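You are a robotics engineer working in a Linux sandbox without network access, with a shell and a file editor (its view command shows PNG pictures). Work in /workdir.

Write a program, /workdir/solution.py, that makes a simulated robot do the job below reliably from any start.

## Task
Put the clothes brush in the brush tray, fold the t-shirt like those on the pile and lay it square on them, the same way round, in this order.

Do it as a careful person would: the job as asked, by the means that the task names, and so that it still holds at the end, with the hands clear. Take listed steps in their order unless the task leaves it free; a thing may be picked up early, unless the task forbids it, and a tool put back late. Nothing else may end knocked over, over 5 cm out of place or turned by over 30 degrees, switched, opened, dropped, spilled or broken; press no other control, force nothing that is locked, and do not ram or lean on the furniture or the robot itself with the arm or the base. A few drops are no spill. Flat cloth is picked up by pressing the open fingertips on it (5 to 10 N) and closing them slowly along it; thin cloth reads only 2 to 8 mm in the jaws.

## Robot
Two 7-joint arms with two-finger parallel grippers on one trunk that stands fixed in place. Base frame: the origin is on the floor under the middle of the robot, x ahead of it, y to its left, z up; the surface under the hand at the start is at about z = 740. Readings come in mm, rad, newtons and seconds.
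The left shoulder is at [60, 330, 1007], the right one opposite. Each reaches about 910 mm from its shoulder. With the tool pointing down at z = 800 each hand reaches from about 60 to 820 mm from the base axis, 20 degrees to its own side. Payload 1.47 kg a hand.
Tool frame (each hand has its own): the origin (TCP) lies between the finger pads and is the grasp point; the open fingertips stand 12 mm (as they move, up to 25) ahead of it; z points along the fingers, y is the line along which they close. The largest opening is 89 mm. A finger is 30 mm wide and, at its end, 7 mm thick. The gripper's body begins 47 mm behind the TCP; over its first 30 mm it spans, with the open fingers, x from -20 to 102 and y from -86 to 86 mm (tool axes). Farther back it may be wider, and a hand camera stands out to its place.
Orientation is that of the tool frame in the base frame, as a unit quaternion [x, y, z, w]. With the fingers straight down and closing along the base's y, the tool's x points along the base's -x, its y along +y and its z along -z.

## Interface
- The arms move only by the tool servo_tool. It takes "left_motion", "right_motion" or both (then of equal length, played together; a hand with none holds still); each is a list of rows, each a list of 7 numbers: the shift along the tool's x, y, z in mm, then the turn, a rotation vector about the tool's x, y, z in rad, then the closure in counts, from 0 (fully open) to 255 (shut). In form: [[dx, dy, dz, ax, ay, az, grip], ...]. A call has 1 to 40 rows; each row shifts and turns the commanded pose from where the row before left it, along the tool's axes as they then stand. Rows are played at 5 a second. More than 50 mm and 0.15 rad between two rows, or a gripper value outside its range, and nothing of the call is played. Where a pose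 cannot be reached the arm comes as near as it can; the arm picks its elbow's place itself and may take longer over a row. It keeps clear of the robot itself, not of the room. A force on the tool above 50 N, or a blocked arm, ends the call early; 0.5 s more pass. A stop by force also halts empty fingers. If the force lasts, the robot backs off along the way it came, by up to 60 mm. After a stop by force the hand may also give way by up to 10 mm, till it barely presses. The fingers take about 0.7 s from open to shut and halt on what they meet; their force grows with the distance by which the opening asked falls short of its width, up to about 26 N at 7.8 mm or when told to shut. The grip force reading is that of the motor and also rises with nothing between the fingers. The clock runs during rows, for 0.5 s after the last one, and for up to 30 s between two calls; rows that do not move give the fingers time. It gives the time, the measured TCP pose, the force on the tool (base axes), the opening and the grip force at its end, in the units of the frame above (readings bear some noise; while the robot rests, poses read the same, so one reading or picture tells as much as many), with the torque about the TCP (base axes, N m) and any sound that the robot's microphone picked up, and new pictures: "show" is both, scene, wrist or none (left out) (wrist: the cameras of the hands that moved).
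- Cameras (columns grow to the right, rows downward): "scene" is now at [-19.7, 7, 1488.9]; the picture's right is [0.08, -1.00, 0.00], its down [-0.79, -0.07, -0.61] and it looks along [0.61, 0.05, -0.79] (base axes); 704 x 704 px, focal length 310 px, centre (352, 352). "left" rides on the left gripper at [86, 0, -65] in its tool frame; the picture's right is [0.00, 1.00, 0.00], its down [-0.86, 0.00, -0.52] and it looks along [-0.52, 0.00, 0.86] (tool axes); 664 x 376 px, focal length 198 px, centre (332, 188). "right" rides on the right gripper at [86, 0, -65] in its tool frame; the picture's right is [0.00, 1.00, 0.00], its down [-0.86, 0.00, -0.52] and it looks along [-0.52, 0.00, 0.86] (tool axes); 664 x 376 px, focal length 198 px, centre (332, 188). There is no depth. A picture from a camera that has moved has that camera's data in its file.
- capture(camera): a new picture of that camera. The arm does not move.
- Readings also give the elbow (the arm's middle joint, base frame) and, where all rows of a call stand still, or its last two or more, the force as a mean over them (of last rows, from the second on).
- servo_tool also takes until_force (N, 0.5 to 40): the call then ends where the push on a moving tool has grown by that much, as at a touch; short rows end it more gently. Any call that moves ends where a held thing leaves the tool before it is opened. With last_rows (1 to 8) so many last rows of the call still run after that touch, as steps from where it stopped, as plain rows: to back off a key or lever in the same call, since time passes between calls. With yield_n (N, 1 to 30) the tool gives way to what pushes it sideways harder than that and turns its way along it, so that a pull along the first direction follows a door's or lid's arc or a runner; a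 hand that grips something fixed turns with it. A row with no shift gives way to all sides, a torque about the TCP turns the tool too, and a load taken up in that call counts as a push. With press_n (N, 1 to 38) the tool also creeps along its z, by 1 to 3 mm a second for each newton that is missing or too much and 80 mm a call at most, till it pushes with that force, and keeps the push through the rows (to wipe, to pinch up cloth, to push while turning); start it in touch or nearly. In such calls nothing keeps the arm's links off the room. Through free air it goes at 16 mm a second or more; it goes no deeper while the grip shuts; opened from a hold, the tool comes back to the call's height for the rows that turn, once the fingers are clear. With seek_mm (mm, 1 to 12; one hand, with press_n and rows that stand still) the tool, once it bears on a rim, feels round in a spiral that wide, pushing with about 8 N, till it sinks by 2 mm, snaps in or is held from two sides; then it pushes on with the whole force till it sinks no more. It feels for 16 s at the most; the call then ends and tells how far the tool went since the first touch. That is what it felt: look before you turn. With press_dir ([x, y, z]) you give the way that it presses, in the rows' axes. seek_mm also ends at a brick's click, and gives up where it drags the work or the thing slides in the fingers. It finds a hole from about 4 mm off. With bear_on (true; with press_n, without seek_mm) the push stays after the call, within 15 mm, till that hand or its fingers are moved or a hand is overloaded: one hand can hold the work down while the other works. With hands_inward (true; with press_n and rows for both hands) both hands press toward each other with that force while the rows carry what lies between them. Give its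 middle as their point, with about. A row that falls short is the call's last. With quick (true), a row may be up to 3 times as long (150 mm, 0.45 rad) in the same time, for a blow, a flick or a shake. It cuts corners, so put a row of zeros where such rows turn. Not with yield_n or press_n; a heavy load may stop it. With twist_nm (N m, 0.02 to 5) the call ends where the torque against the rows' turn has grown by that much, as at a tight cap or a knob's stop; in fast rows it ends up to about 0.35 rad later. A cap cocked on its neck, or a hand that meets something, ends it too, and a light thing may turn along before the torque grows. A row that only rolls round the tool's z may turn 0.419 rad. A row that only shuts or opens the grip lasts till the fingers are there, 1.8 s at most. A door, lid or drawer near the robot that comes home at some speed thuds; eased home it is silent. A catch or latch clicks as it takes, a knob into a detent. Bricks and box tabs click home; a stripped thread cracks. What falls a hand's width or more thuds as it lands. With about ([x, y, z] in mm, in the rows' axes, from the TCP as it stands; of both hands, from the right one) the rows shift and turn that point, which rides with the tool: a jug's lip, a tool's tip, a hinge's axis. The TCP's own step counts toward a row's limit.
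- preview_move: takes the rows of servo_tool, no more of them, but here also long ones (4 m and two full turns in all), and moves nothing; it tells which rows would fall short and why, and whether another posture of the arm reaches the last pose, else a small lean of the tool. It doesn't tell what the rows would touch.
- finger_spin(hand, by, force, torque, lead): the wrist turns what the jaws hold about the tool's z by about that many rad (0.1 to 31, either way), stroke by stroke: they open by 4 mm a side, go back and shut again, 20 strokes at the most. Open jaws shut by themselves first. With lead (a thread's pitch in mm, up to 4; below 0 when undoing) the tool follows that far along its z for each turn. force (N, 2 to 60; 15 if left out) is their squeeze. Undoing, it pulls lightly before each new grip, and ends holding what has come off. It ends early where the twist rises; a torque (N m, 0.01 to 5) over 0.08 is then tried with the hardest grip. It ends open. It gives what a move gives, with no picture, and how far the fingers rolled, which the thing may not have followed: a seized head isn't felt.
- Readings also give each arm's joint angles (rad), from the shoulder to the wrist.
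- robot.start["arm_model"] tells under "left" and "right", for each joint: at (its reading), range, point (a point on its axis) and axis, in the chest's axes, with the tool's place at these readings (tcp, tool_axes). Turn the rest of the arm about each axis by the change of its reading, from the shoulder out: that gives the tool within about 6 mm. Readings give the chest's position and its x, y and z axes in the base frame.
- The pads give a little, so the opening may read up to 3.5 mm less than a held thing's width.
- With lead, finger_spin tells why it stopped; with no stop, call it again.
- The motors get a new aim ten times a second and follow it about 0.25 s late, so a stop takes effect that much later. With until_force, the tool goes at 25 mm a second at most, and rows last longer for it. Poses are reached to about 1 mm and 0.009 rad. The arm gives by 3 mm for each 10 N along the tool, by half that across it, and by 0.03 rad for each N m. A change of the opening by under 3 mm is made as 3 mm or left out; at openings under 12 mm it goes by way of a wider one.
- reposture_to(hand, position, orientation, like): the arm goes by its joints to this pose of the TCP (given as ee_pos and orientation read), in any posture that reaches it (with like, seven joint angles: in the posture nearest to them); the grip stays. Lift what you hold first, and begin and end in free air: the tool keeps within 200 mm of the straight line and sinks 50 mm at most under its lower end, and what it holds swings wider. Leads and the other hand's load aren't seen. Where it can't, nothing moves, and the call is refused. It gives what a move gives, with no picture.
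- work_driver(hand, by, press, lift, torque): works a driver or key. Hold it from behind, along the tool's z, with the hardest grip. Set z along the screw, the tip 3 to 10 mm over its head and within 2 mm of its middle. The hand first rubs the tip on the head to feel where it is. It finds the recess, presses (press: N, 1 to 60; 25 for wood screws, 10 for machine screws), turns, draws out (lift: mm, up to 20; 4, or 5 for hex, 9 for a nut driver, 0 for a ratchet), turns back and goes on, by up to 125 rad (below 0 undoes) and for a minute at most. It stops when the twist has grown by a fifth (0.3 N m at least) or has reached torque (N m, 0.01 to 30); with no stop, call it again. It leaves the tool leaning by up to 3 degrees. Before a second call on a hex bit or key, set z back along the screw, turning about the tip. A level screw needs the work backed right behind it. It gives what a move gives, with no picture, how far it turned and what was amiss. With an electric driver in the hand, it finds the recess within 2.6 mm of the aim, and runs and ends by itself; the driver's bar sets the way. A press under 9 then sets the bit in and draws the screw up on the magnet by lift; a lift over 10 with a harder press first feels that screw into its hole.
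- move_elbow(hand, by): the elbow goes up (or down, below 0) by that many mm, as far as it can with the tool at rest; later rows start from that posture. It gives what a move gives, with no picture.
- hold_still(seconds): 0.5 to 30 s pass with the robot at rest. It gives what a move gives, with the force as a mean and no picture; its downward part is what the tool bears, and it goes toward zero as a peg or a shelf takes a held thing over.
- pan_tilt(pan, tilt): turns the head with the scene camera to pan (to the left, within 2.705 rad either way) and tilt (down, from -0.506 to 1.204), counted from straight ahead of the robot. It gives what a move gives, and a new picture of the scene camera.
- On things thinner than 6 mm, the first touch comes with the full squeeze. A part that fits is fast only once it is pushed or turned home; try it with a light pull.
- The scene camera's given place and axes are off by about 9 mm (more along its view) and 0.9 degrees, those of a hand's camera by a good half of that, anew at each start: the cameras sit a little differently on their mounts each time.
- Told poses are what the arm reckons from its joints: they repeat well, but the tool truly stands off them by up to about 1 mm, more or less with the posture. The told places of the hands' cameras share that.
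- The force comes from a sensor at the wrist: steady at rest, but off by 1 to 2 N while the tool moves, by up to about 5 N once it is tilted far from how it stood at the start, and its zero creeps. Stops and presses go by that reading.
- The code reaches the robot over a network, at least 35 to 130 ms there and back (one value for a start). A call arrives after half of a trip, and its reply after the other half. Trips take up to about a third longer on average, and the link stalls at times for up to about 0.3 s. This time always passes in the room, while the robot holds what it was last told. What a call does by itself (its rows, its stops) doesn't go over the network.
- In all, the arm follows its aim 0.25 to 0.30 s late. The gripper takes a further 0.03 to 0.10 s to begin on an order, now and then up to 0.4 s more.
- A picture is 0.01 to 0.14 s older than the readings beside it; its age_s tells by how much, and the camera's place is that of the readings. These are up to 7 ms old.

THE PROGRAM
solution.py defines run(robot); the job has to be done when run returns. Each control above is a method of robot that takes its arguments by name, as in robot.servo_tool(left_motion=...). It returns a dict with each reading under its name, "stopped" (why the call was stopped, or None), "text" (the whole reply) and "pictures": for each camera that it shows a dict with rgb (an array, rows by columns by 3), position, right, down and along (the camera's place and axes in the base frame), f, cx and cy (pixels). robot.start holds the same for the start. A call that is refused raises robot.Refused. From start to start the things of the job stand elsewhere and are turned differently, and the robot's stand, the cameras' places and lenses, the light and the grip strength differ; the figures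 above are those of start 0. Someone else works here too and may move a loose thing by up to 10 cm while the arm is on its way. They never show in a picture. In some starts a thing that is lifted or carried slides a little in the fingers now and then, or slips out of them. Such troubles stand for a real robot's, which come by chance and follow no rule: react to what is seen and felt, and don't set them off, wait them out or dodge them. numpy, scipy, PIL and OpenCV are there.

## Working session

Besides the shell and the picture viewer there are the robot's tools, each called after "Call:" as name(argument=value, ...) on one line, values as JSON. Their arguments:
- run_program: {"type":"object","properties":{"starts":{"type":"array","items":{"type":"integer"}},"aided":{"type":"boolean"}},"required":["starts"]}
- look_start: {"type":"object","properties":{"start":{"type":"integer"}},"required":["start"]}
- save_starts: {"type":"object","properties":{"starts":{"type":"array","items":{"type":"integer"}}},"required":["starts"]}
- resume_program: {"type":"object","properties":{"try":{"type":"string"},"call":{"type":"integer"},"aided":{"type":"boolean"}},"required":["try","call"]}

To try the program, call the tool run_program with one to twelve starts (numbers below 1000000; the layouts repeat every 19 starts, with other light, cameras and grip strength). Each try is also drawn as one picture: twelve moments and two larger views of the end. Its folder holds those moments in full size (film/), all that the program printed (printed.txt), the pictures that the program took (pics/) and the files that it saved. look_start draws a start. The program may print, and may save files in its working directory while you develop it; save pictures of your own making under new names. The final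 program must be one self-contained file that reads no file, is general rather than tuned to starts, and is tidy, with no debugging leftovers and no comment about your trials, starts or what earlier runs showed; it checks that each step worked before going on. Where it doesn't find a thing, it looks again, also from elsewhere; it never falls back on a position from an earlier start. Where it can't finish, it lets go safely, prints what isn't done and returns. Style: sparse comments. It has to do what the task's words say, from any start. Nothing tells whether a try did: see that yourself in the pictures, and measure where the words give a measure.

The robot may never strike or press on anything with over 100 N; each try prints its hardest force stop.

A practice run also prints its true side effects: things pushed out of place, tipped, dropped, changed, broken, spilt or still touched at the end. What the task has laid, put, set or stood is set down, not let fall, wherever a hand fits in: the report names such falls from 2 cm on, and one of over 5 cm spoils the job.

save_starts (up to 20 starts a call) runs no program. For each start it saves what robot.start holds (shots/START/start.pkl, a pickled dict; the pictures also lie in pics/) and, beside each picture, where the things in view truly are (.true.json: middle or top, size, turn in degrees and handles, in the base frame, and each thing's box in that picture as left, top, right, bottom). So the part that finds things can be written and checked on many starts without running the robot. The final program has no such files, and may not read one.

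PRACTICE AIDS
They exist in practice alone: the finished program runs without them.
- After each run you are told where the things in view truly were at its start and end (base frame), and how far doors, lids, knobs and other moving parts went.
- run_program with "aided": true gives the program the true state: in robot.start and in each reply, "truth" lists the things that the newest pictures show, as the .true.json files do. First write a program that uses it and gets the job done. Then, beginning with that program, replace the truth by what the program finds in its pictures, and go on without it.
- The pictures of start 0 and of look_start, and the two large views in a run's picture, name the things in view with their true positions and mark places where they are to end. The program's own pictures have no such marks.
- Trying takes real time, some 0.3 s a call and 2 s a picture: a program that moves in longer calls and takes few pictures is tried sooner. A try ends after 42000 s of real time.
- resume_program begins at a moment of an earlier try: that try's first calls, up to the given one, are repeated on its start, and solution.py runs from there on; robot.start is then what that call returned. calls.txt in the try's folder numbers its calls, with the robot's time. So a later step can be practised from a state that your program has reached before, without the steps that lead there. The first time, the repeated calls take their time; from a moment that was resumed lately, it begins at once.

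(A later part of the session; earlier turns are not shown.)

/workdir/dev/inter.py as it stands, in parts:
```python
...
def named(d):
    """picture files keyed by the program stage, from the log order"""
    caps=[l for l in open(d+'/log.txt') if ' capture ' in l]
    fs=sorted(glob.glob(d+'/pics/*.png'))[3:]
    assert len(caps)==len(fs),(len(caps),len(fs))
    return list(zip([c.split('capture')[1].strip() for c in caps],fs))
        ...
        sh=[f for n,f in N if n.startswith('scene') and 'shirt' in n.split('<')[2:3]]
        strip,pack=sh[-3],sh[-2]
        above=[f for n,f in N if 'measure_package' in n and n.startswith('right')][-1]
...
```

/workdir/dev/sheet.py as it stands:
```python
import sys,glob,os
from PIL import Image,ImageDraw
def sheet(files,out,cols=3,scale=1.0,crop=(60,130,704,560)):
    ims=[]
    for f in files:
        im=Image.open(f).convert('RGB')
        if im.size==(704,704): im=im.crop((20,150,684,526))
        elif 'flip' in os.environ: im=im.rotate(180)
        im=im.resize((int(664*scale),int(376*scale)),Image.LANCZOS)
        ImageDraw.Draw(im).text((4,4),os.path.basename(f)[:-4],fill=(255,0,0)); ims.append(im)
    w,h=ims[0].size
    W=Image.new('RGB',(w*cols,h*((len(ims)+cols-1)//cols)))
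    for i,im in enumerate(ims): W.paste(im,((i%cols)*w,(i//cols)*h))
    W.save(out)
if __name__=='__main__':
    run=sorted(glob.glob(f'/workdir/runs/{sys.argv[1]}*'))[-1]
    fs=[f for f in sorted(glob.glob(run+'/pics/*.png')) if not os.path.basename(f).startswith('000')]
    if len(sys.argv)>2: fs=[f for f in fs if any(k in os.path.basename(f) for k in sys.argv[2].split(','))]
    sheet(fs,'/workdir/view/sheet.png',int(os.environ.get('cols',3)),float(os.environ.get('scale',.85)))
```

View /workdir/view/m.png

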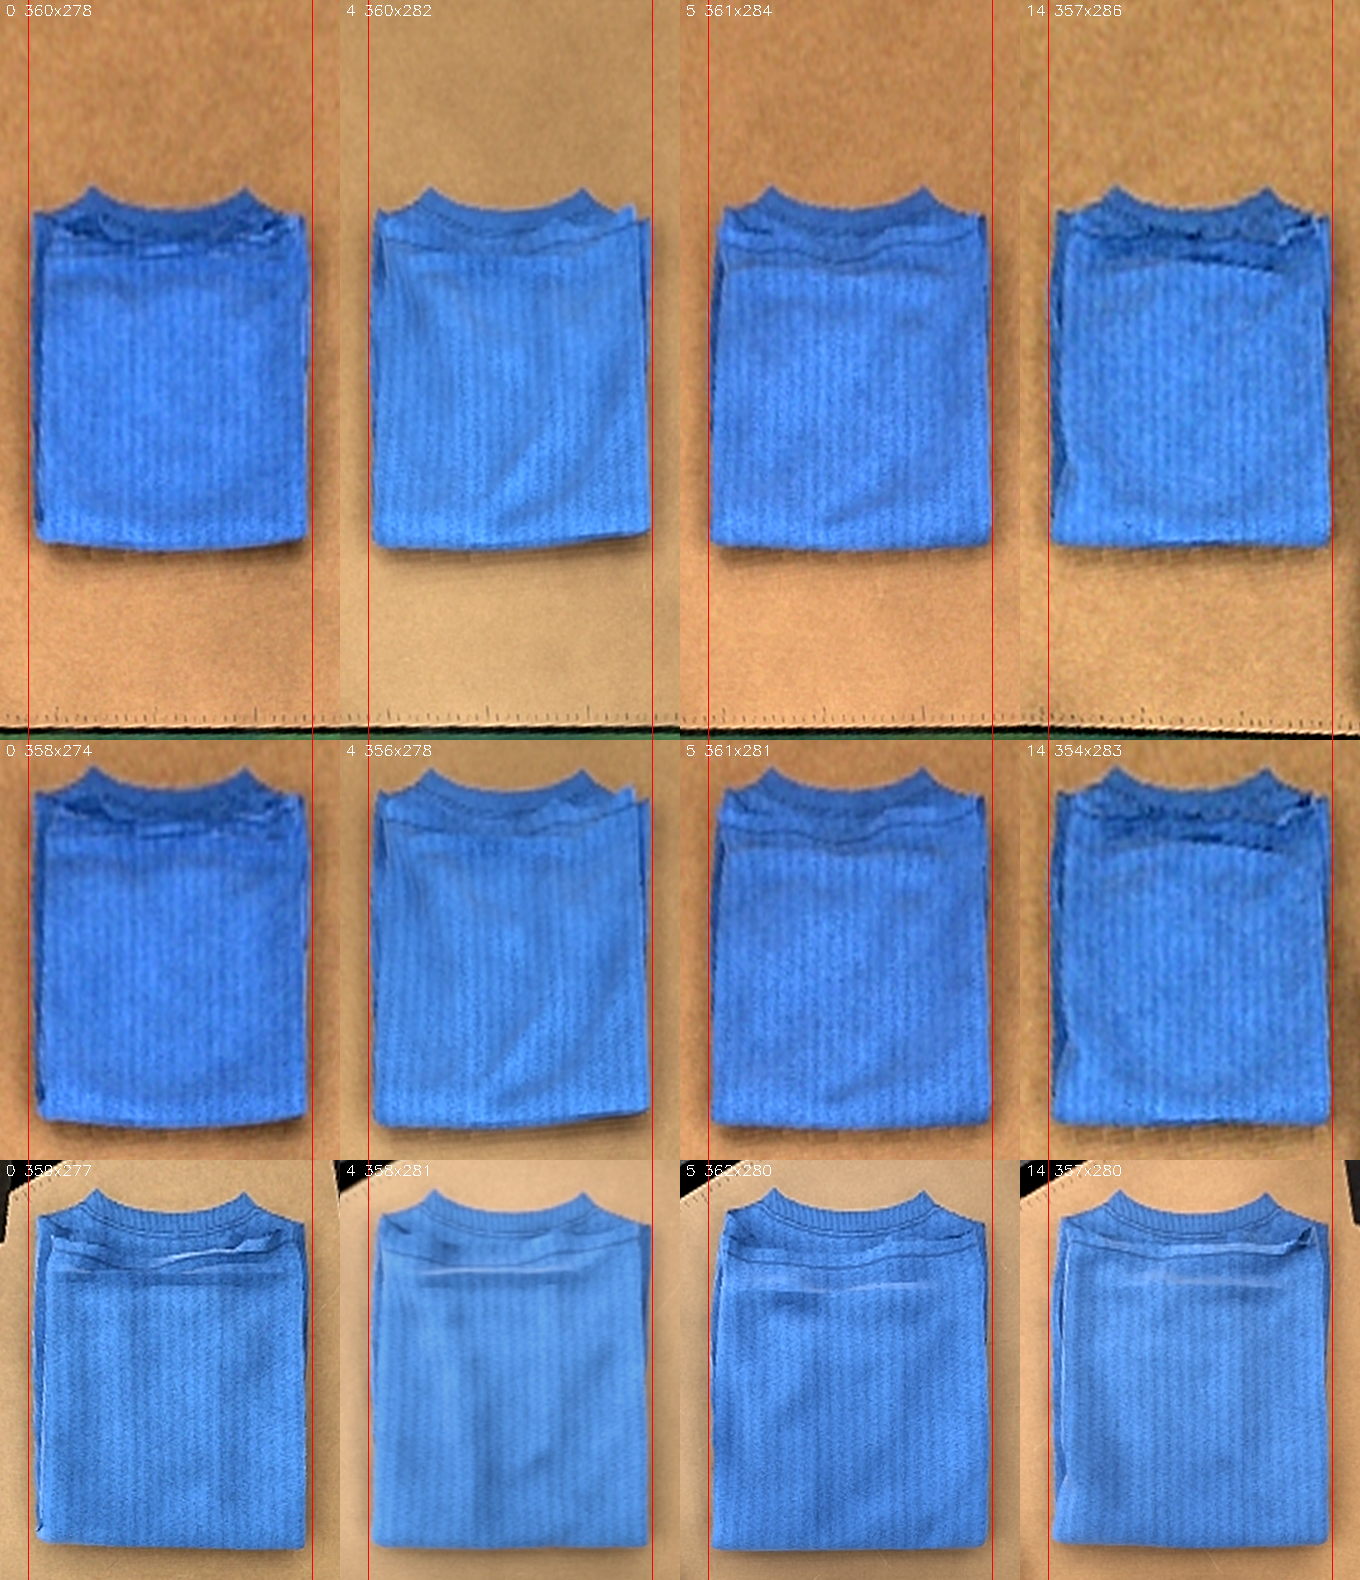

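```bash
cd /workdir/dev; sed -i 's/strip,pack=sh\[-3\],sh\[-2\]/strip,pack=sh[-4],sh[-2]/' inter.py; python inter.py 012 7 10 8 16; python - <<'E'
from inter import *
from sheet import sheet
fs=[]
for s in (16,4,8):
    N=named(f'/workdir/runs/012_start{s}')
    fs+=[f for n,f in N if 'bring_hem_up' in n]
sheet(fs,'/workdir/view/sheet.png',3,0.85)
E
```

```text
(no output)
```

View /workdir/view/m.png

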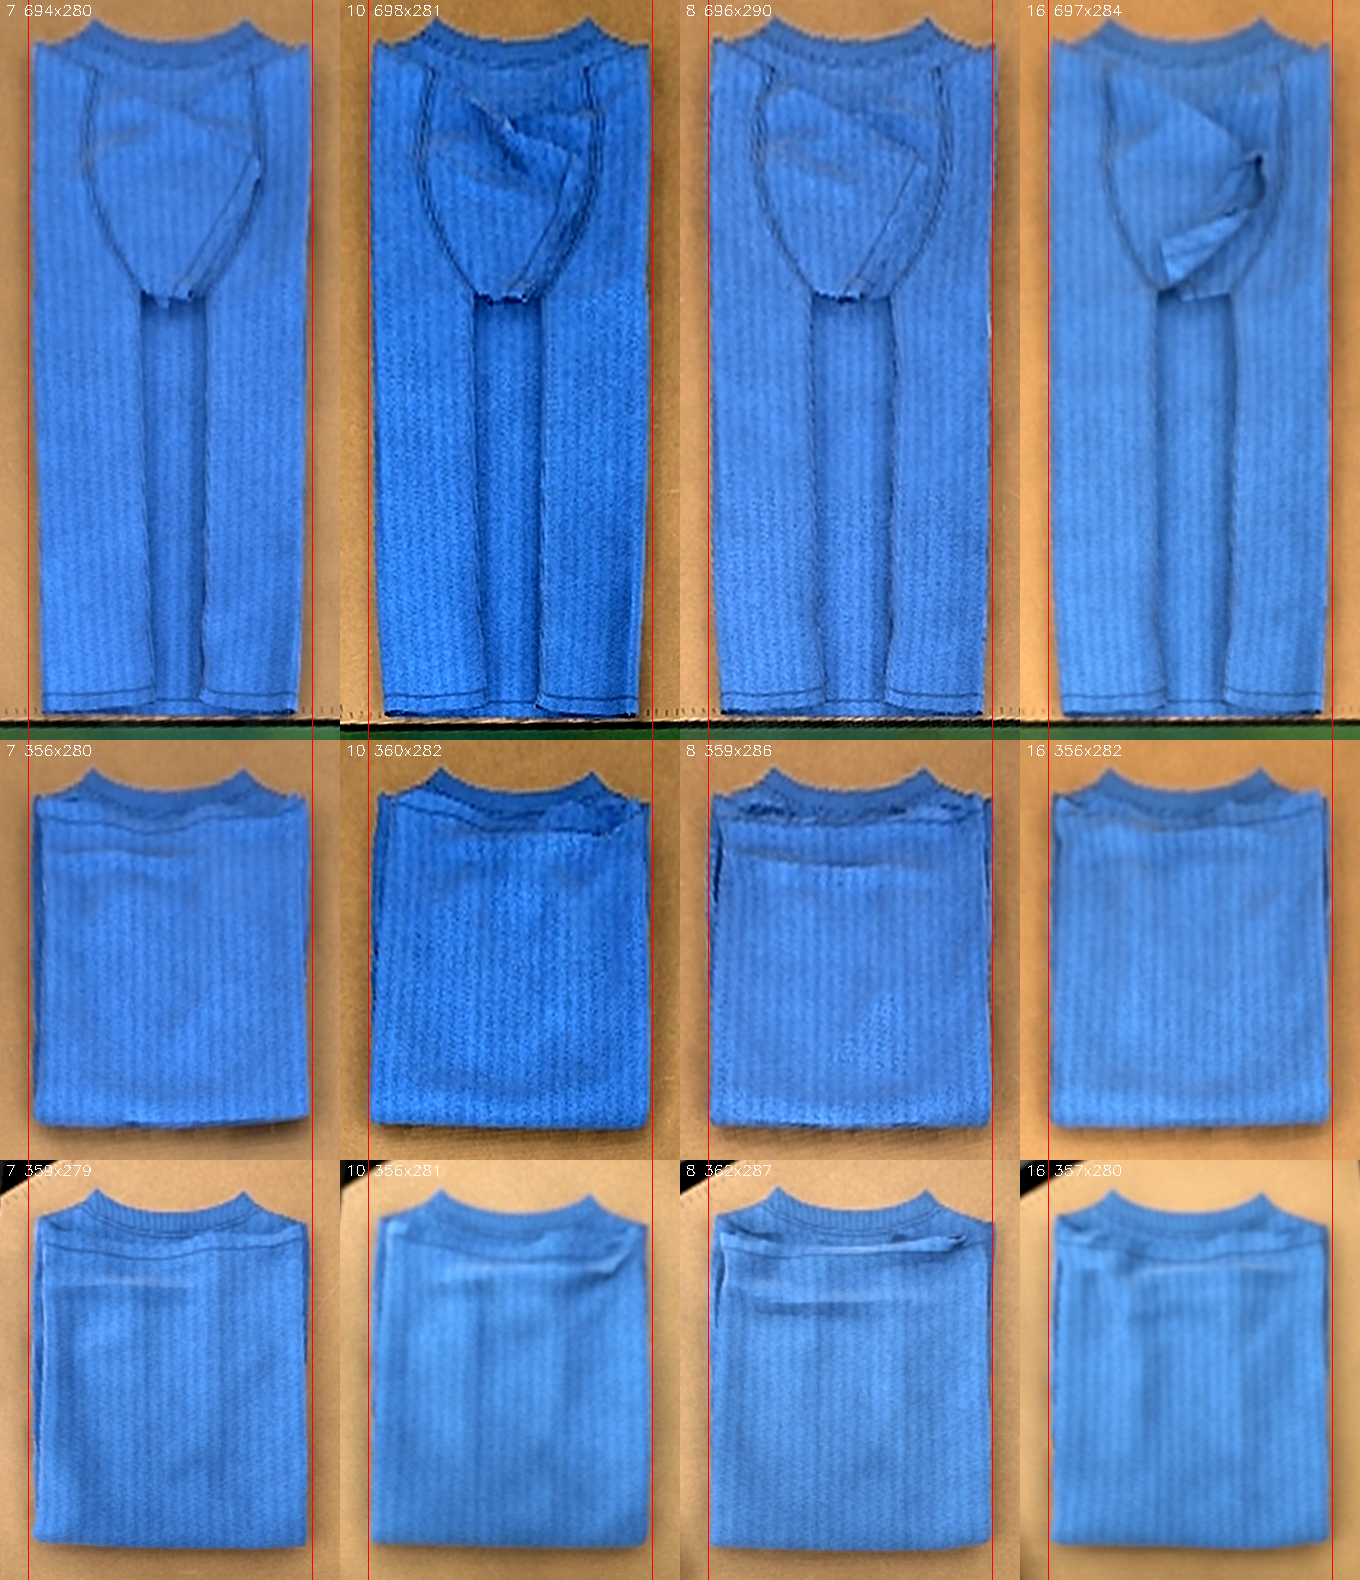

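View /workdir/view/sheet.png

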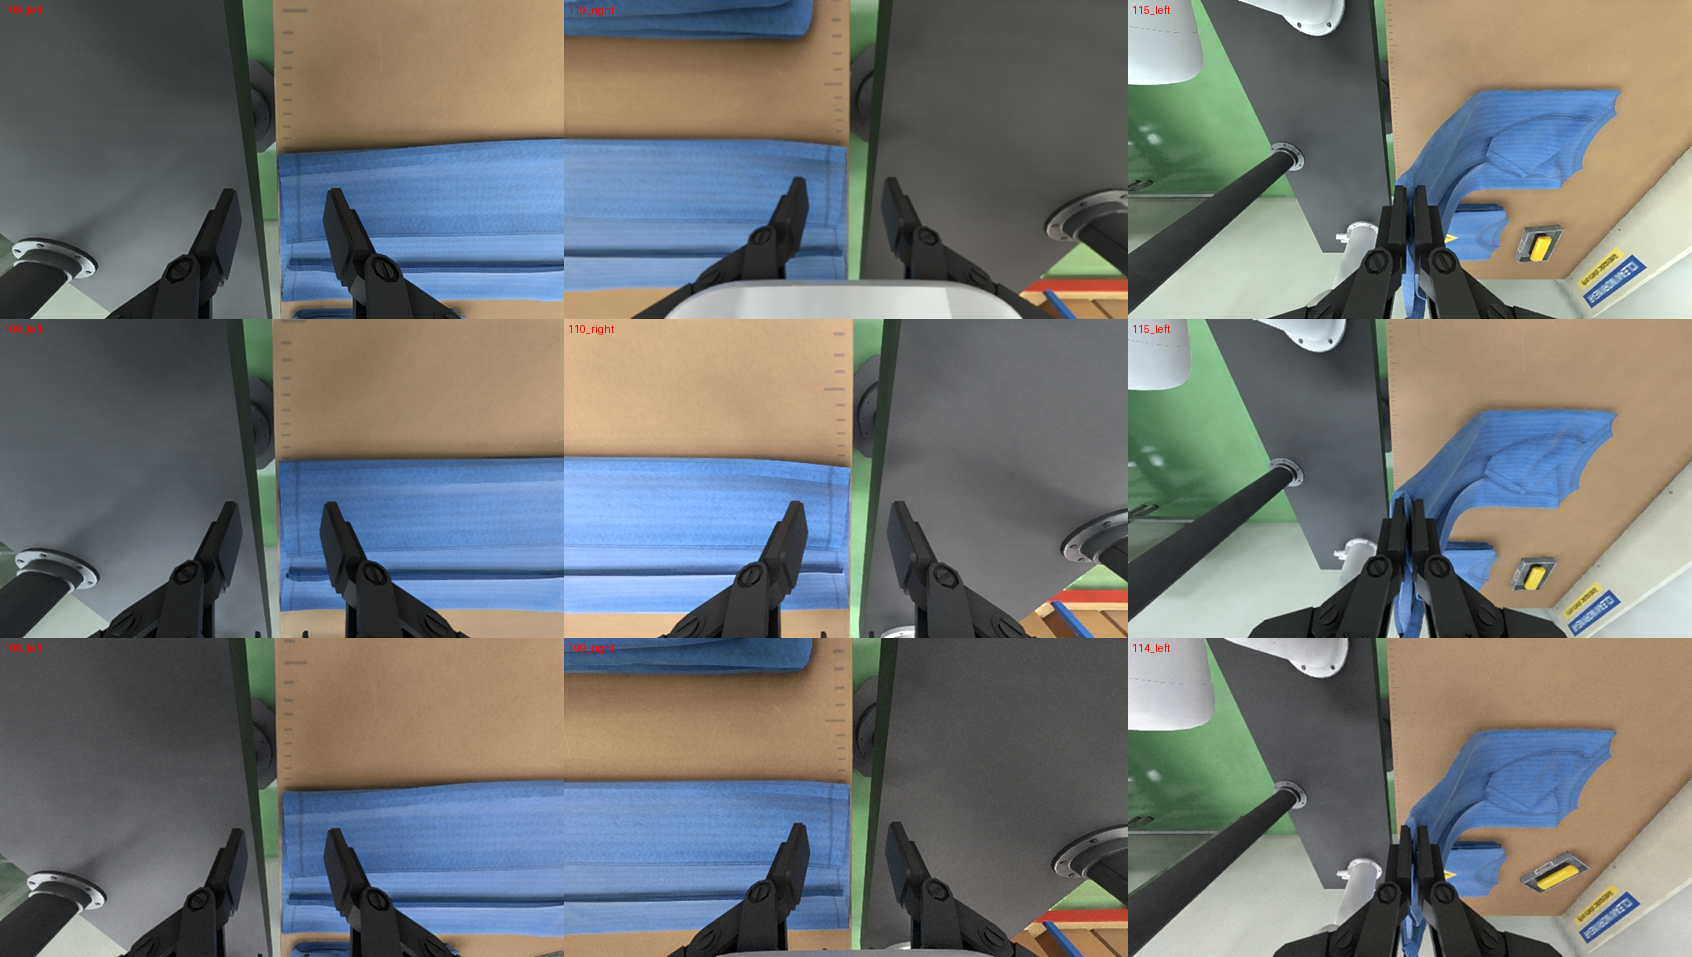

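```bash
cd /workdir/dev; for f in e4 e5 e6 e7; do echo "=== $f"; grep -n -E "VAR|inset|ins|P=|dict\(" $f.py | cut -c1-260 | head -24; done; cat d1.py; for s in 0 1 2 3 4 5 6 7 9 12 14 18; do grep "TRUTH {'name': 'blue" ../runs/009_start$s/log.txt | tail -1 | sed "s/'name': 'blue t-shirt', //; s/\.0//g" | cut -c1-300; done
```

```text
=== e4
=== e5
1:VAR={0:dict(turn='one',fd=35,over=40),1:dict(turn='one',fd=50,over=40,hd=45,hw=65),2:dict(turn='one',fd=65,over=60),
2:     3:dict(turn='press',theta=120,tf=3),4:dict(turn='press',theta=120,tf=6,hd=45,hw=65),7:dict(turn='press',theta=135,tf=2,tw=85,fd=50),
3:     8:dict(turn='press',theta=120,tf=4,tw=20,fd=32),10:dict(turn='press',theta=135,tf=4,hv=110),
4:     13:dict(turn='pinch',theta=120),15:dict(turn='pinch',theta=120,hd=28,hw=50,fd=50),11:dict(turn='pinch',theta=135,hv=80),18:dict(turn='pinch',theta=110,fd=32)}
6:    S=STARTS[round(robot.start['pictures']['scene']['f'],1)]; V=VAR[S]; print(S,V,time.time())
10:    yce=max(20,yc-170); W=dict(w0=60,d=32,allow=14)
=== e6
2:VAR={0:dict(hem='drag',theta=150),4:dict(hem='flat',theta=150),3:dict(hem='drag',theta=150),14:dict(hem='flat',theta=165,tk=25),
3:     7:dict(hem='drag',theta=180,tk=0),2:dict(hem='flat',theta=150),1:dict(hem='drag',theta=165,tk=25),18:dict(hem='drag',theta=140),
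4:     5:dict(hem='drag',theta=150),6:dict(hem='drag',theta=150),9:dict(hem='drag',theta=150),12:dict(hem='drag',theta=150)}
6:    S=STARTS[round(robot.start['pictures']['scene']['f'],1)]; V=dict(VAR[S],fd=40,fw=65); print(S,V,time.time())
=== e7
1:P={'a':dict(fd=30,fw=55),'b':dict(fd=45,fw=70),'c':dict(fd=60,fw=85,fsweep=50),'d':dict(fd=57,fw=45,fix=0),'e':dict(fd=77,fw=65,fix=0,fsweep=45),'f':dict(fd=45,fw=55,fix=-1)}
2:VAR={0:dict(P['a'],hem='drag',sweep=35),4:dict(P['b'],hem='drag',sweep=55),3:dict(P['c'],hem='drag',spread=4,fz=8),
3:     7:dict(P['d'],hem='drag',spread=4,sweep=55,fz=8),2:dict(P['e'],hem='drag',H=290,fz=-4),1:dict(P['f'],hem='drag',H=290,spread=4,sweep=55,fz=-4),
4:     14:dict(P['a'],hem='flat',sweep=35),18:dict(P['b'],hem='flat',sweep=55,spread=4),5:dict(P['c'],hem='flat',round=.2,hs=.8,fz=8),
5:     6:dict(P['d'],hem='flat',round=.2,hs=.8,spread=4,sweep=55,fz=8),9:dict(P['e'],hem='flat',round=.7,hs=.95,fz=-4),12:dict(P['f'],hem='flat',round=.7,hs=.75,sweep=55,fz=-4)}
7:    S=STARTS[round(robot.start['pictures']['scene']['f'],1)]; V=dict(VAR[S],theta=150); print(S,V,time.time())
L="50 * stretch * far - 10 * near, -25 * stretch * far"; R="25 * stretch * far - 20 * near"
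A=[];B=[(L,"50 * stretch * far - 20 * near, -25 * stretch * far - 12 * near")];C=[(L,"50 * stretch * far - 20 * near, -25 * stretch * far + 12 * near")]
VAR={0:A,1:A,2:A,3:A,4:B,6:B,5:B,14:B,7:C,10:C,8:C,18:A}
def run(robot):
    S=STARTS[round(robot.start['pictures']['scene']['f'],1)]; G=build(VAR[S]); Job=G['Job']
    class Dry(Job):
        def measure_package(s):
            c=np.array([450,max(80,s.pile.points[:,1].max()+260)]); b=G['Box'](np.array([[0,0],[360,278.]]),0); b.yaw=146.5; b.along,b.left=G['unit'](146.5),G['unit'](236.5); b.centre=c; b.ends=lambda v:(-178,160)
            s.shirt(); s.look({'right': (b.at(-70), 1150, b.yaw - 180, 15)}); return b
        def pinch(s,spots,opening,depth,z,**k):
            for h,(e,o,R) in spots.items(): s.arms.must({h:(G['tcp_for']([*e-o*depth,z+25],R),R,0)})
            return {h:e-o*depth for h,(e,o,R) in spots.items()}
        def carry(s,ways,**k): s.arms.move(ways,**k)
    j=Dry(Proxy(robot)); j.survey(); j.stow_brush(); j.measure_pile(); log('PILE',j.pile.centre,j.pile.yaw,j.pile.length,j.pile.width,j.pile_top)
    j.arms.home(); j.lay_on_pile(*j.take_package()); j.check_pile()
    TRUTH {'centre': [350, -429, 793], 'corners': [[188, -561, 798], [519, -581, 767], [531, -285, 785], [190, -291, 796]], 'top_z': 820, 'own_corners': [[477, -334, 788], [464, -535, 789], [438, -436, 785], [444, -419, 784]], 'lies_open': 0.31, 'neck': [543, -434, 781]}
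    TRUTH {'centre': [332, -372, 791], 'corners': [[504, -525, 764], [514, -239, 786], [182, -241, 784], [171, -502, 762]], 'top_z': 820, 'own_corners': [[451, -290, 790], [437, -438, 783], [409, -348, 795], [448, -364, 798]], 'lies_open': 0.31, 'neck': [529, -396, 781]}
    TRUTH {'centre': [350, -337, 795], 'corners': [[229, -481, 783], [525, -465, 785], [523, -210, 788], [218, -202, 790]], 'top_z': 833, 'own_corners': [[460, -284, 786], [463, -393, 789], [420, -313, 784], [443, -337, 813]], 'lies_open': 0.27, 'neck': [535, -344, 781]}
    TRUTH {'centre': [386, -278, 795], 'corners': [[259, -415, 791], [573, -378, 780], [553, -154, 769], [264, -136, 809]], 'top_z': 833, 'own_corners': [[483, -221, 781], [505, -343, 789], [449, -242, 785], [455, -322, 792]], 'lies_open': 0.26, 'neck': [582, -275, 767]}
    TRUTH {'centre': [352, -424, 793], 'corners': [[524, -584, 780], [541, -288, 785], [202, -278, 802], [191, -553, 806]], 'top_z': 814, 'own_corners': [[468, -357, 785], [461, -515, 793], [452, -436, 784], [452, -424, 805]], 'lies_open': 0.32, 'neck': [548, -438, 781]}
    TRUTH {'centre': [333, -339, 793], 'corners': [[180, -470, 798], [503, -480, 795], [503, -197, 774], [172, -210, 798]], 'top_z': 819, 'own_corners': [[442, -293, 789], [446, -427, 795], [433, -332, 791], [420, -366, 810]], 'lies_open': 0.29, 'neck': [518, -345, 781]}
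    TRUTH {'centre': [418, -375, 790], 'corners': [[238, -507, 791], [586, -533, 742], [567, -199, 749], [249, -233, 784]], 'top_z': 828, 'own_corners': [[465, -220, 744], [487, -552, 761], [523, -393, 797], [558, -243, 749]], 'lies_open': 0.35, 'neck': [555, -361, 784]}
    TRUTH {'centre': [397, -427, 789], 'corners': [[526, -595, 758], [559, -267, 751], [227, -294, 789], [208, -563, 787]], 'top_z': 822, 'own_corners': [[463, -267, 743], [443, -524, 796], [496, -475, 780], [547, -350, 782]], 'lies_open': 0.34, 'neck': [573, -475, 765]}
    TRUTH {'centre': [685, -18, 751], 'corners': [[843, -163, 751], [889, 129, 748], [585, 157, 754], [605, -273, 748]], 'top_z': 786, 'own_corners': [[678, -261, 742], [843, -10, 755], [748, -60, 758], [772, 47, 748]], 'lies_open': 0.35, 'neck': [884, -9, 742]}
    TRUTH {'centre': [337, -331, 792], 'corners': [[173, -460, 778], [503, -479, 765], [513, -188, 790], [174, -205, 777]], 'top_z': 820, 'own_corners': [[464, -226, 783], [453, -414, 790], [424, -317, 792], [432, -341, 786]], 'lies_open': 0.3, 'neck': [526, -337, 781]}
    TRUTH {'centre': [382, -351, 795], 'corners': [[313, -485, 795], [584, -388, 759], [314, -74, 768], [245, -175, 791]], 'top_z': 842, 'own_corners': [[317, -115, 745], [420, -338, 781], [454, -352, 800], [468, -402, 782]], 'lies_open': 0.25, 'neck': [507, -392, 781]}
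    TRUTH {'centre': [368, -395, 793], 'corners': [[533, -547, 780], [547, -254, 770], [216, -259, 800], [207, -523, 790]], 'top_z': 827, 'own_corners': [[496, -326, 782], [477, -500, 782], [442, -395, 784], [464, -432, 790]], 'lies_open': 0.3, 'neck': [564, -403, 775]}
```

```bash
cd /workdir/dev; cat e7.py; grep -n "hv" lib2.py lib1.py lib.py | cut -c1-240; for r in 007 008 009; do for d in ../runs/${r}_start*; do echo $d; grep "TRUTH {'name': 'blue" $d/log.txt | sed "s/.*own_corners': //; s/\.0//g" | cut -c1-42 | uniq | sed -n '3,6p' | tr '\n' '|'; echo; done; done
```

```text
P={'a':dict(fd=30,fw=55),'b':dict(fd=45,fw=70),'c':dict(fd=60,fw=85,fsweep=50),'d':dict(fd=57,fw=45,fix=0),'e':dict(fd=77,fw=65,fix=0,fsweep=45),'f':dict(fd=45,fw=55,fix=-1)}
VAR={0:dict(P['a'],hem='drag',sweep=35),4:dict(P['b'],hem='drag',sweep=55),3:dict(P['c'],hem='drag',spread=4,fz=8),
     7:dict(P['d'],hem='drag',spread=4,sweep=55,fz=8),2:dict(P['e'],hem='drag',H=290,fz=-4),1:dict(P['f'],hem='drag',H=290,spread=4,sweep=55,fz=-4),
     14:dict(P['a'],hem='flat',sweep=35),18:dict(P['b'],hem='flat',sweep=55,spread=4),5:dict(P['c'],hem='flat',round=.2,hs=.8,fz=8),
     6:dict(P['d'],hem='flat',round=.2,hs=.8,spread=4,sweep=55,fz=8),9:dict(P['e'],hem='flat',round=.7,hs=.95,fz=-4),12:dict(P['f'],hem='flat',round=.7,hs=.75,sweep=55,fz=-4)}
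def run(robot):
    S=STARTS[round(robot.start['pictures']['scene']['f'],1)]; V=dict(VAR[S],theta=150); print(S,V,time.time())
    b=Bot(robot); o=survey(b); yc=truth(o,'blue t-shirt')['centre'][1]
    pile=max((t for t in robot.start['truth'] if t['name'].startswith('folded')),key=lambda t:t['centre'][2])
    yce=max(20,yc-170)
    side_fold2(b,-1,yc,yce,V)
    y2=shirt(b)['own_corners'][1][1]-249
    side_fold2(b,1,y2,y2,V)
    t=hem_fold2(b,V)
    t=turn2(b,t,V)
    transfer2(b,t,pile,V)
lib.py:144:    d=V.get('hd',35); v=V.get('hv',95)
../runs/007_start0
[[249, -30, 1116], [251, 80, 1110], [551, |[[670, -37, 748], [668, 72, 750], [555, -3|[[611, -50, 767], [624, 96, 759], [553, -2|[[519, -330, 781], [537, -379, 781], [599,|
../runs/007_start1
[[234, -30, 1118], [224, 90, 1108], [525, |[[655, -27, 753], [668, 72, 749], [528, -5|[[533, -33, 798], [569, 33, 773], [516, -3|[[613, -330, 796], [580, -380, 771], [618,|
../runs/007_start10
[[251, -30, 1118], [251, 102, 1124], [535,|[[664, -33, 747], [673, 96, 749], [541, -3|[[408, 267, 747], [308, 187, 747], [492, 1|[[515, 216, 796], [370, 99, 804], [452, 16|
../runs/007_start11
[[234, -26, 1117], [237, 81, 1106], [530, |[[676, -17, 747], [674, 91, 751], [536, -5|[[410, 280, 747], [324, 181, 746], [527, 2|[[508, 230, 812], [372, 105, 811], [465, 1|
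../runs/007_start13
[[245, -32, 1116], [224, 106, 1112], [528,|[[664, -23, 747], [674, 102, 756], [535, -|[[452, 281, 749], [325, 214, 746], [520, 1|[[518, 201, 810], [355, 141, 807], [459, 1|
../runs/007_start15
[[239, -25, 1108], [241, 84, 1109], [548, |[[672, -34, 746], [669, 79, 748], [556, -3|[[469, 294, 746], [344, 220, 747], [513, 1|
../runs/007_start18
[[251, -23, 1106], [230, 90, 1116], [525, |[[658, -32, 750], [673, 87, 757], [530, -7|[[462, 269, 749], [332, 224, 746], [540, 1|[[524, 187, 764], [401, 146, 781], [516, 1|
../runs/007_start2
[[247, -39, 1119], [229, 103, 1110], [531,|[[663, -29, 746], [674, 99, 757], [535, -4|[[566, -16, 796], [621, 36, 782], [552, -3|[[615, -297, 797], [564, -356, 782], [613,|
../runs/007_start3
[[245, -7, 1115], [243, 112, 1118], [531, |[[664, -1, 750], [679, 125, 754], [537, -2|[[453, 272, 750], [322, 223, 749], [528, 1|[[515, 200, 780], [353, 142, 818], [479, 1|
../runs/007_start4
[[238, -32, 1116], [231, 92, 1106], [537, |[[656, -25, 748], [671, 91, 748], [543, -3|[[446, 275, 748], [337, 233, 746], [504, 1|[[511, 195, 815], [394, 128, 806], [490, 1|
../runs/007_start7
[[247, -36, 1115], [230, 93, 1116], [528, |[[667, -30, 751], [682, 96, 747], [534, -5|[[433, 282, 747], [323, 208, 747], [536, 1|[[513, 221, 806], [364, 134, 809], [503, 1|
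../runs/007_start8
[[239, -39, 1114], [230, 87, 1104], [531, |[[663, -35, 747], [675, 101, 765], [534, -|[[432, 264, 746], [307, 210, 763], [515, 1|[[548, 207, 787], [357, 114, 813], [486, 1|
../runs/008_start0

../runs/008_start1

../runs/008_start12

../runs/008_start14

../runs/008_start18

../runs/008_start2

../runs/008_start3

../runs/008_start4

../runs/008_start5

../runs/008_start6

../runs/008_start7

../runs/008_start9

../runs/009_start0
[[240, -18, 1097], [244, 67, 1093], [576, |[[662, -26, 747], [650, 99, 747], [578, -2|[[369, 204, 746], [312, 93, 746], [437, 15|[[454, 187, 849], [367, 27, 853], [422, 12|
../runs/009_start1
[[237, -13, 1055], [244, 75, 1056], [600, |[[689, -45, 747], [694, 43, 746], [607, -4|[[367, 189, 747], [319, 113, 746], [435, 1|[[473, 162, 889], [403, 34, 897], [438, 12|
../runs/009_start12
[[845, -63, 751], [843, 12, 744], [740, -7|[[351, 198, 749], [317, 129, 744], [446, 1|[[473, 181, 870], [393, 29, 868], [450, 10|[[550, -226, 879], [566, -402, 875], [564,|
../runs/009_start14
[[752, -171, 742], [839, 81, 757], [758, -|[[595, 210, 742], [342, 113, 757], [465, 1|[[541, 266, 982], [327, 138, 868], [374, 7|[[599, -118, 977], [502, -322, 867], [581,|
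../runs/009_start18
[[870, -15, 749], [867, 84, 746], [765, -4|[[355, 193, 750], [303, 109, 746], [455, 1|[[433, 182, 840], [362, 34, 839], [424, 14|[[552, -306, 842], [583, -470, 839], [552,|
../runs/009_start2
[[256, -15, 1055], [233, 88, 1050], [608, |[[691, -28, 746], [689, 72, 747], [612, -3|[[366, 186, 746], [316, 99, 748], [434, 14|[[426, 166, 879], [366, 63, 879], [418, 15|
../runs/009_start3
[[244, 11, 1093], [232, 110, 1096], [564, |[[654, 15, 746], [654, 130, 750], [567, 0,|[[373, 188, 746], [308, 93, 748], [453, 15|[[432, 168, 859], [368, 52, 858], [433, 16|
../runs/009_start4
[[247, -12, 1094], [239, 75, 1094], [571, |[[654, -46, 746], [643, 107, 749], [573, -|[[389, 213, 746], [311, 81, 748], [444, 15|[[454, 167, 859], [372, 32, 853], [423, 11|
../runs/009_start5
[[853, -4, 747], [859, 89, 748], [778, -18|[[371, 190, 747], [312, 118, 751], [440, 1|[[420, 176, 865], [361, 66, 848], [424, 16|[[544, -286, 876], [562, -406, 851], [559,|
../runs/009_start6
[[852, -12, 748], [853, 57, 745], [765, -3|[[358, 188, 748], [323, 128, 746], [442, 1|[[510, 270, 858], [341, 10, 851], [378, 83|[[569, -211, 852], [558, -495, 856], [549,|
../runs/009_start7
[[260, -18, 1092], [241, 90, 1095], [562, |[[658, -33, 746], [660, 82, 746], [566, -3|[[381, 211, 746], [318, 121, 745], [456, 1|[[494, 243, 850], [376, 36, 854], [419, 11|
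../runs/009_start9
[[675, -266, 742], [845, -10, 756], [755, |[[678, -261, 742], [843, -10, 755], [748, |
```

```bash
cd /workdir/dev; for s in 11 10 13 15; do echo == $s; grep "TRUTH {'name': 'blue" ../runs/007_start$s/log.txt | sed "s/.*'corners': //; s/\.0//g" | uniq | sed -n '1,4p' | cut -c1-260; done; for s in 0 4 2 7; do echo == 009 $s; grep "TRUTH {'name': 'blue" ../runs/009_start$s/log.txt | sed "s/.*'corners': //; s/\.0//g" | uniq | sed -n '2,12p' | cut -c1-260; done; sed -n 1,200p lib2.py | grep -n -A28 "def hem_fold2"
```

```text
== 11
[[195, -122, 743], [856, -112, 751], [731, 405, 742], [192, 279, 742]], 'top_z': 767, 'own_corners': [[201, -35, 760], [192, 279, 742], [740, 395, 741], [740, 85, 757]], 'lies_open': 0.82, 'neck': [872, 33, 742]}
[[193, -116, 743], [853, -111, 751], [863, 155, 751], [193, 174, 742]], 'top_z': 779, 'own_corners': [[199, -28, 760], [195, 80, 757], [717, -47, 761], [738, 85, 751]], 'lies_open': 0.56, 'neck': [869, 34, 742]}
[[160, -51, 1057], [668, -113, 752], [672, 153, 752], [219, 136, 1073]], 'top_z': 1117, 'own_corners': [[234, -26, 1117], [237, 81, 1106], [530, -58, 757], [548, 80, 751]], 'lies_open': 0.41, 'neck': [682, 33, 742]}
[[357, -123, 759], [669, -113, 750], [673, 154, 751], [346, 161, 756]], 'top_z': 793, 'own_corners': [[676, -17, 747], [674, 91, 751], [536, -59, 750], [551, 80, 747]], 'lies_open': 0.28, 'neck': [683, 33, 742]}
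== 10
[[195, -121, 753], [854, -119, 750], [730, 399, 742], [191, 274, 742]], 'top_z': 771, 'own_corners': [[201, -35, 760], [191, 274, 742], [739, 390, 741], [740, 83, 756]], 'lies_open': 0.81, 'neck': [870, 28, 742]}
[[191, -112, 753], [850, -120, 749], [861, 152, 743], [193, 172, 742]], 'top_z': 776, 'own_corners': [[199, -27, 760], [194, 74, 758], [729, -33, 764], [737, 80, 753]], 'lies_open': 0.56, 'neck': [867, 27, 742]}
[[227, -102, 1098], [659, -120, 749], [666, 152, 744], [222, 158, 1104]], 'top_z': 1124, 'own_corners': [[251, -30, 1118], [251, 102, 1124], [535, -36, 764], [541, 78, 752]], 'lies_open': 0.39, 'neck': [673, 27, 742]}
[[347, -127, 759], [657, -122, 747], [654, 167, 768], [352, 157, 760]], 'top_z': 788, 'own_corners': [[664, -33, 747], [673, 96, 749], [541, -34, 757], [543, 78, 749]], 'lies_open': 0.28, 'neck': [673, 27, 742]}
== 13
[[195, -119, 750], [855, -113, 748], [730, 406, 742], [190, 279, 742]], 'top_z': 770, 'own_corners': [[201, -35, 760], [190, 279, 742], [739, 397, 741], [736, 80, 766]], 'lies_open': 0.81, 'neck': [871, 35, 742]}
[[192, -111, 750], [853, -111, 747], [863, 163, 745], [191, 175, 742]], 'top_z': 766, 'own_corners': [[199, -27, 760], [193, 81, 759], [725, -36, 758], [737, 75, 757]], 'lies_open': 0.56, 'neck': [868, 38, 742]}
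[[208, -92, 1093], [658, -108, 748], [663, 166, 745], [220, 167, 1103]], 'top_z': 1120, 'own_corners': [[245, -32, 1116], [224, 106, 1112], [528, -36, 758], [538, 75, 757]], 'lies_open': 0.4, 'neck': [671, 40, 742]}
[[345, -115, 763], [658, -109, 746], [663, 166, 743], [358, 170, 752]], 'top_z': 789, 'own_corners': [[664, -23, 747], [674, 102, 756], [535, -38, 755], [541, 75, 754]], 'lies_open': 0.29, 'neck': [671, 40, 742]}
== 15
[[196, -121, 750], [859, -115, 743], [736, 397, 742], [196, 277, 742]], 'top_z': 769, 'own_corners': [[202, -36, 760], [196, 277, 742], [746, 387, 741], [739, 80, 767]], 'lies_open': 0.81, 'neck': [871, 23, 742]}
[[193, -113, 750], [858, -111, 743], [861, 165, 743], [196, 173, 742]], 'top_z': 768, 'own_corners': [[200, -28, 760], [200, 80, 759], [739, -30, 751], [739, 71, 762]], 'lies_open': 0.57, 'neck': [870, 27, 742]}
[[171, -68, 1070], [668, -117, 743], [670, 159, 744], [221, 154, 1072]], 'top_z': 1114, 'own_corners': [[239, -25, 1108], [241, 84, 1109], [548, -37, 751], [547, 64, 761]], 'lies_open': 0.41, 'neck': [680, 21, 742]}
[[356, -116, 761], [668, -116, 743], [672, 158, 743], [349, 157, 764]], 'top_z': 791, 'own_corners': [[672, -34, 746], [669, 79, 748], [556, -35, 749], [552, 65, 758]], 'lies_open': 0.28, 'neck': [680, 21, 742]}
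== 009 0
[[193, -101, 742], [853, -120, 745], [858, 177, 749], [196, 165, 754]], 'top_z': 764, 'own_corners': [[203, -2, 759], [203, 62, 759], [749, -27, 754], [743, 78, 752]], 'lies_open': 0.55, 'neck': [871, 29, 742]}
[[235, -104, 1071], [681, -115, 746], [683, 182, 749], [226, 166, 1067]], 'top_z': 1101, 'own_corners': [[240, -18, 1097], [244, 67, 1093], [576, -23, 754], [568, 82, 751]], 'lies_open': 0.4, 'neck': [698, 34, 742]}
[[357, -104, 749], [680, -115, 745], [683, 182, 748], [350, 173, 760]], 'top_z': 779, 'own_corners': [[662, -26, 747], [650, 99, 747], [578, -23, 749], [570, 81, 752]], 'lies_open': 0.3, 'neck': [698, 34, 742]}
[[525, -129, 760], [668, 106, 749], [401, 290, 746], [238, 41, 748]], 'top_z': 778, 'own_corners': [[369, 204, 746], [312, 93, 746], [437, 158, 750], [388, 67, 750]], 'lies_open': 0.3, 'neck': [306, 173, 742]}
[[360, -30, 1062], [505, 200, 1013], [437, 239, 873], [297, 11, 869]], 'top_z': 1165, 'own_corners': [[454, 187, 849], [367, 27, 853], [422, 128, 899], [414, 65, 906]], 'lies_open': 07, 'neck': [436, 80, 795]}
[[587, -576, 841], [632, -287, 833], [525, -291, 876], [511, -553, 873]], 'top_z': 1171, 'own_corners': [[560, -329, 854], [565, -517, 854], [572, -425, 891], [581, -414, 907]], 'lies_open': 07, 'neck': [582, -418, 808]}
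[[228, -561, 784], [553, -574, 769], [555, -277, 782], [230, -291, 794]], 'top_z': 823, 'own_corners': [[501, -329, 788], [492, -529, 789], [463, -431, 784], [468, -415, 784]], 'lies_open': 0.31, 'neck': [572, -426, 781]}
[[188, -561, 798], [519, -581, 767], [531, -285, 785], [190, -291, 796]], 'top_z': 820, 'own_corners': [[477, -334, 788], [464, -535, 789], [438, -436, 785], [444, -419, 784]], 'lies_open': 0.31, 'neck': [543, -434, 781]}
== 009 4
[[193, -100, 742], [854, -115, 744], [855, 179, 752], [193, 170, 749]], 'top_z': 767, 'own_corners': [[205, -4, 759], [201, 66, 759], [744, -25, 752], [748, 65, 759]], 'lies_open': 0.56, 'neck': [870, 34, 742]}
[[223, -96, 1071], [681, -115, 744], [680, 179, 752], [234, 173, 1074]], 'top_z': 1096, 'own_corners': [[247, -12, 1094], [239, 75, 1094], [571, -25, 752], [573, 65, 759]], 'lies_open': 0.4, 'neck': [697, 35, 742]}
[[362, -116, 763], [681, -115, 743], [680, 179, 752], [347, 169, 760]], 'top_z': 778, 'own_corners': [[654, -46, 746], [643, 107, 749], [573, -25, 749], [575, 65, 757]], 'lies_open': 0.3, 'neck': [697, 35, 742]}
[[523, -137, 759], [671, 106, 762], [405, 286, 744], [239, 43, 753]], 'top_z': 777, 'own_corners': [[389, 213, 746], [311, 81, 748], [444, 151, 749], [391, 77, 754]], 'lies_open': 0.31, 'neck': [308, 171, 742]}
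[[343, -27, 1129], [502, 206, 1030], [446, 238, 882], [302, 34, 868]], 'top_z': 1160, 'own_corners': [[454, 167, 859], [372, 32, 853], [423, 113, 887], [421, 68, 912]], 'lies_open': 06, 'neck': [432, 90, 791]}
[[580, -560, 946], [616, -280, 848], [540, -294, 883], [513, -539, 869]], 'top_z': 1167, 'own_corners': [[555, -346, 874], [564, -502, 854], [561, -422, 883], [581, -410, 911]], 'lies_open': 06, 'neck': [570, -411, 804]}
[[553, -572, 780], [557, -274, 782], [246, -279, 802], [238, -554, 784]], 'top_z': 826, 'own_corners': [[485, -348, 785], [485, -506, 793], [473, -428, 784], [473, -414, 805]], 'lies_open': 0.3, 'neck': [572, -424, 781]}
[[524, -584, 780], [541, -288, 785], [202, -278, 802], [191, -553, 806]], 'top_z': 814, 'own_corners': [[468, -357, 785], [461, -515, 793], [452, -436, 784], [452, -424, 805]], 'lies_open': 0.32, 'neck': [548, -438, 781]}
== 009 2
[[829, -143, 742], [856, 139, 747], [192, 164, 754], [191, -102, 750]], 'top_z': 772, 'own_corners': [[206, -6, 758], [197, 62, 760], [730, -43, 760], [741, 50, 755]], 'lies_open': 0.55, 'neck': [855, 3, 742]}
[[711, -129, 743], [725, 156, 749], [228, 166, 1028], [231, -105, 1036]], 'top_z': 1057, 'own_corners': [[256, -15, 1055], [233, 88, 1050], [608, -32, 760], [614, 61, 755]], 'lies_open': 0.42, 'neck': [732, 20, 742]}
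[[711, -129, 742], [725, 157, 748], [395, 162, 748], [397, -123, 747]], 'top_z': 778, 'own_corners': [[691, -28, 746], [689, 72, 747], [612, -31, 757], [616, 62, 750]], 'lies_open': 0.29, 'neck': [732, 20, 742]}
[[512, -134, 747], [667, 106, 747], [403, 283, 744], [237, 50, 747]], 'top_z': 777, 'own_corners': [[366, 186, 746], [316, 99, 748], [434, 145, 757], [379, 69, 748]], 'lies_open': 0.3, 'neck': [306, 168, 742]}
[[364, -33, 1099], [515, 206, 1106], [428, 242, 888], [288, 21, 893]], 'top_z': 1142, 'own_corners': [[426, 166, 879], [366, 63, 879], [418, 151, 944], [395, 67, 941]], 'lies_open': 08, 'neck': [404, 101, 827]}
[[526, -464, 894], [611, -460, 1121], [599, -189, 1124], [535, -208, 891]], 'top_z': 1150, 'own_corners': [[555, -276, 891], [554, -385, 882], [532, -303, 937], [585, -337, 941]], 'lies_open': 07, 'neck': [587, -340, 830]}
[[265, -477, 787], [525, -465, 786], [522, -210, 788], [257, -205, 795]], 'top_z': 828, 'own_corners': [[460, -284, 787], [463, -393, 790], [420, -313, 784], [441, -336, 813]], 'lies_open': 0.23, 'neck': [535, -344, 781]}
[[229, -481, 783], [525, -465, 785], [523, -210, 788], [218, -202, 790]], 'top_z': 833, 'own_corners': [[460, -284, 786], [463, -393, 789], [420, -313, 784], [443, -337, 813]], 'lies_open': 0.27, 'neck': [535, -344, 781]}
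== 009 7
[[191, -96, 742], [853, -109, 743], [857, 175, 751], [192, 168, 755]], 'top_z': 767, 'own_corners': [[207, -3, 759], [198, 66, 760], [735, -30, 759], [748, 81, 751]], 'lies_open': 0.56, 'neck': [868, 41, 742]}
[[222, -95, 1075], [680, -108, 743], [686, 176, 751], [233, 176, 1069]], 'top_z': 1095, 'own_corners': [[260, -18, 1092], [241, 90, 1095], [562, -28, 759], [576, 83, 751]], 'lies_open': 0.39, 'neck': [696, 42, 742]}
[[363, -108, 766], [679, -108, 742], [685, 176, 750], [349, 177, 760]], 'top_z': 776, 'own_corners': [[658, -33, 746], [660, 82, 746], [566, -31, 754], [577, 83, 748]], 'lies_open': 0.29, 'neck': [696, 42, 742]}
[[522, -135, 757], [670, 106, 765], [405, 285, 744], [241, 53, 750]], 'top_z': 775, 'own_corners': [[381, 211, 746], [318, 121, 745], [456, 158, 753], [383, 70, 747]], 'lies_open': 0.3, 'neck': [308, 170, 742]}
[[357, -45, 770], [548, 215, 784], [468, 264, 865], [307, 4, 888]], 'top_z': 1142, 'own_corners': [[494, 243, 850], [376, 36, 854], [419, 115, 834], [444, 153, 807]], 'lies_open': 09, 'neck': [446, 68, 742]}
[[525, -555, 889], [591, -558, 969], [638, -267, 800], [511, -274, 876]], 'top_z': 1148, 'own_corners': [[567, -259, 854], [566, -492, 859], [551, -447, 826], [565, -342, 806]], 'lies_open': 09, 'neck': [601, -431, 750]}
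[[557, -577, 760], [569, -249, 752], [248, -282, 796], [246, -564, 794]], 'top_z': 822, 'own_corners': [[474, -248, 751], [468, -511, 796], [520, -458, 780], [562, -331, 784]], 'lies_open': 0.34, 'neck': [597, -452, 765]}
[[526, -595, 758], [559, -267, 751], [227, -294, 789], [208, -563, 787]], 'top_z': 822, 'own_corners': [[463, -267, 743], [443, -524, 796], [496, -475, 780], [547, -350, 782]], 'lies_open': 0.34, 'neck': [573, -475, 765]}
77:def hem_fold2(b,V):
78-    t=shirt(b); C=np.array(t['corners'])[:,:2]; C=C[np.argsort(C[:,0])][:2]; m=C.mean(0); half=abs(C[0,1]-C[1,1])/2
79-    if DRY: m=np.array([192,30.]); half=133
80-    d=V.get('hd',32); v=half-V.get('hin',20); short=V.get('short',45)
81-    b.go('clear',show='wrist',left=([330,m[1]+200,950],pose(80)),right=([330,m[1]-200,950],pose(-80)))
82-    sp={h:([m[0],m[1]+s*v],[-1,0],pose(90*s)) for h,s in SIDE.items()}
83-    pinch(b,sp,55,d,z=745); spread=V.get('spread',0); way={h:[] for h in sp}
84-    if V['hem']=='drag':
85-        b.go('lift',step=35,**{h:(tcp([m[0]+d+10,sp[h][0][1]+SIDE[h]*spread,742+V.get('H',330)],b.R(h)),) for h in sp})
86-        b.snap('left'); t=shirt(b)
87-        neck=np.array(t['neck'][:2]) if not DRY else np.array([680,30.]); end=neck[0]-short-d; L=335-d-(short-10)/2; dy=neck[1]-m[1]
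88-        for a in np.linspace(np.pi/2,np.pi,6):
89-            for h in sp:
90-                z=DRY+742+.95*L*(.45*np.sin(a)+.55*(1-abs(np.cos(a))))+22*a/np.pi
91-                way[h].append((tcp([end-L-L*np.cos(a),sp[h][0][1]+dy+SIDE[h]*spread,z],b.R(h)),))
92-    else:
93-        neck=np.array(t['neck'][:2]) if not DRY else np.array([870,30.]); end=neck[0]-short-d; L=(end-m[0]-d)/2; dy=neck[1]-m[1]; k=V.get('round',.45)
94-        for a in np.linspace(0,np.pi,13)[1:]:
95-            for h in sp:
96-                z=DRY+742+V.get("hs",.95)*L*(k*np.sin(a)+(1-k)*(1-abs(np.cos(a))))+22*a/np.pi; f=(1-np.cos(a))/2
97-                R=ori(0,90*SIDE[h],24*f**2)
98-                way[h].append((tcp([end-L-L*np.cos(a),sp[h][0][1]+dy*f+SIDE[h]*spread*min(1,a),z],R),R))
99-    b.go('arc',step=40,**way)
100-    release(b,{h:[1,0] for h in sp},sweep=V.get('hsweep',35))
101-    park(b); return shirt(b)
102-def turn2(b,t,V):
103-    F,ang,L=frame(t)
104-    if DRY: F,ang,L=np.array([345 if V['hem']=='drag' else 530,30.]),0,365
105-    a=unit(ang); bb=unit(ang+90); c=F+a*L/2; th=V['theta']-ang; c2=np.array([440,80.])
```

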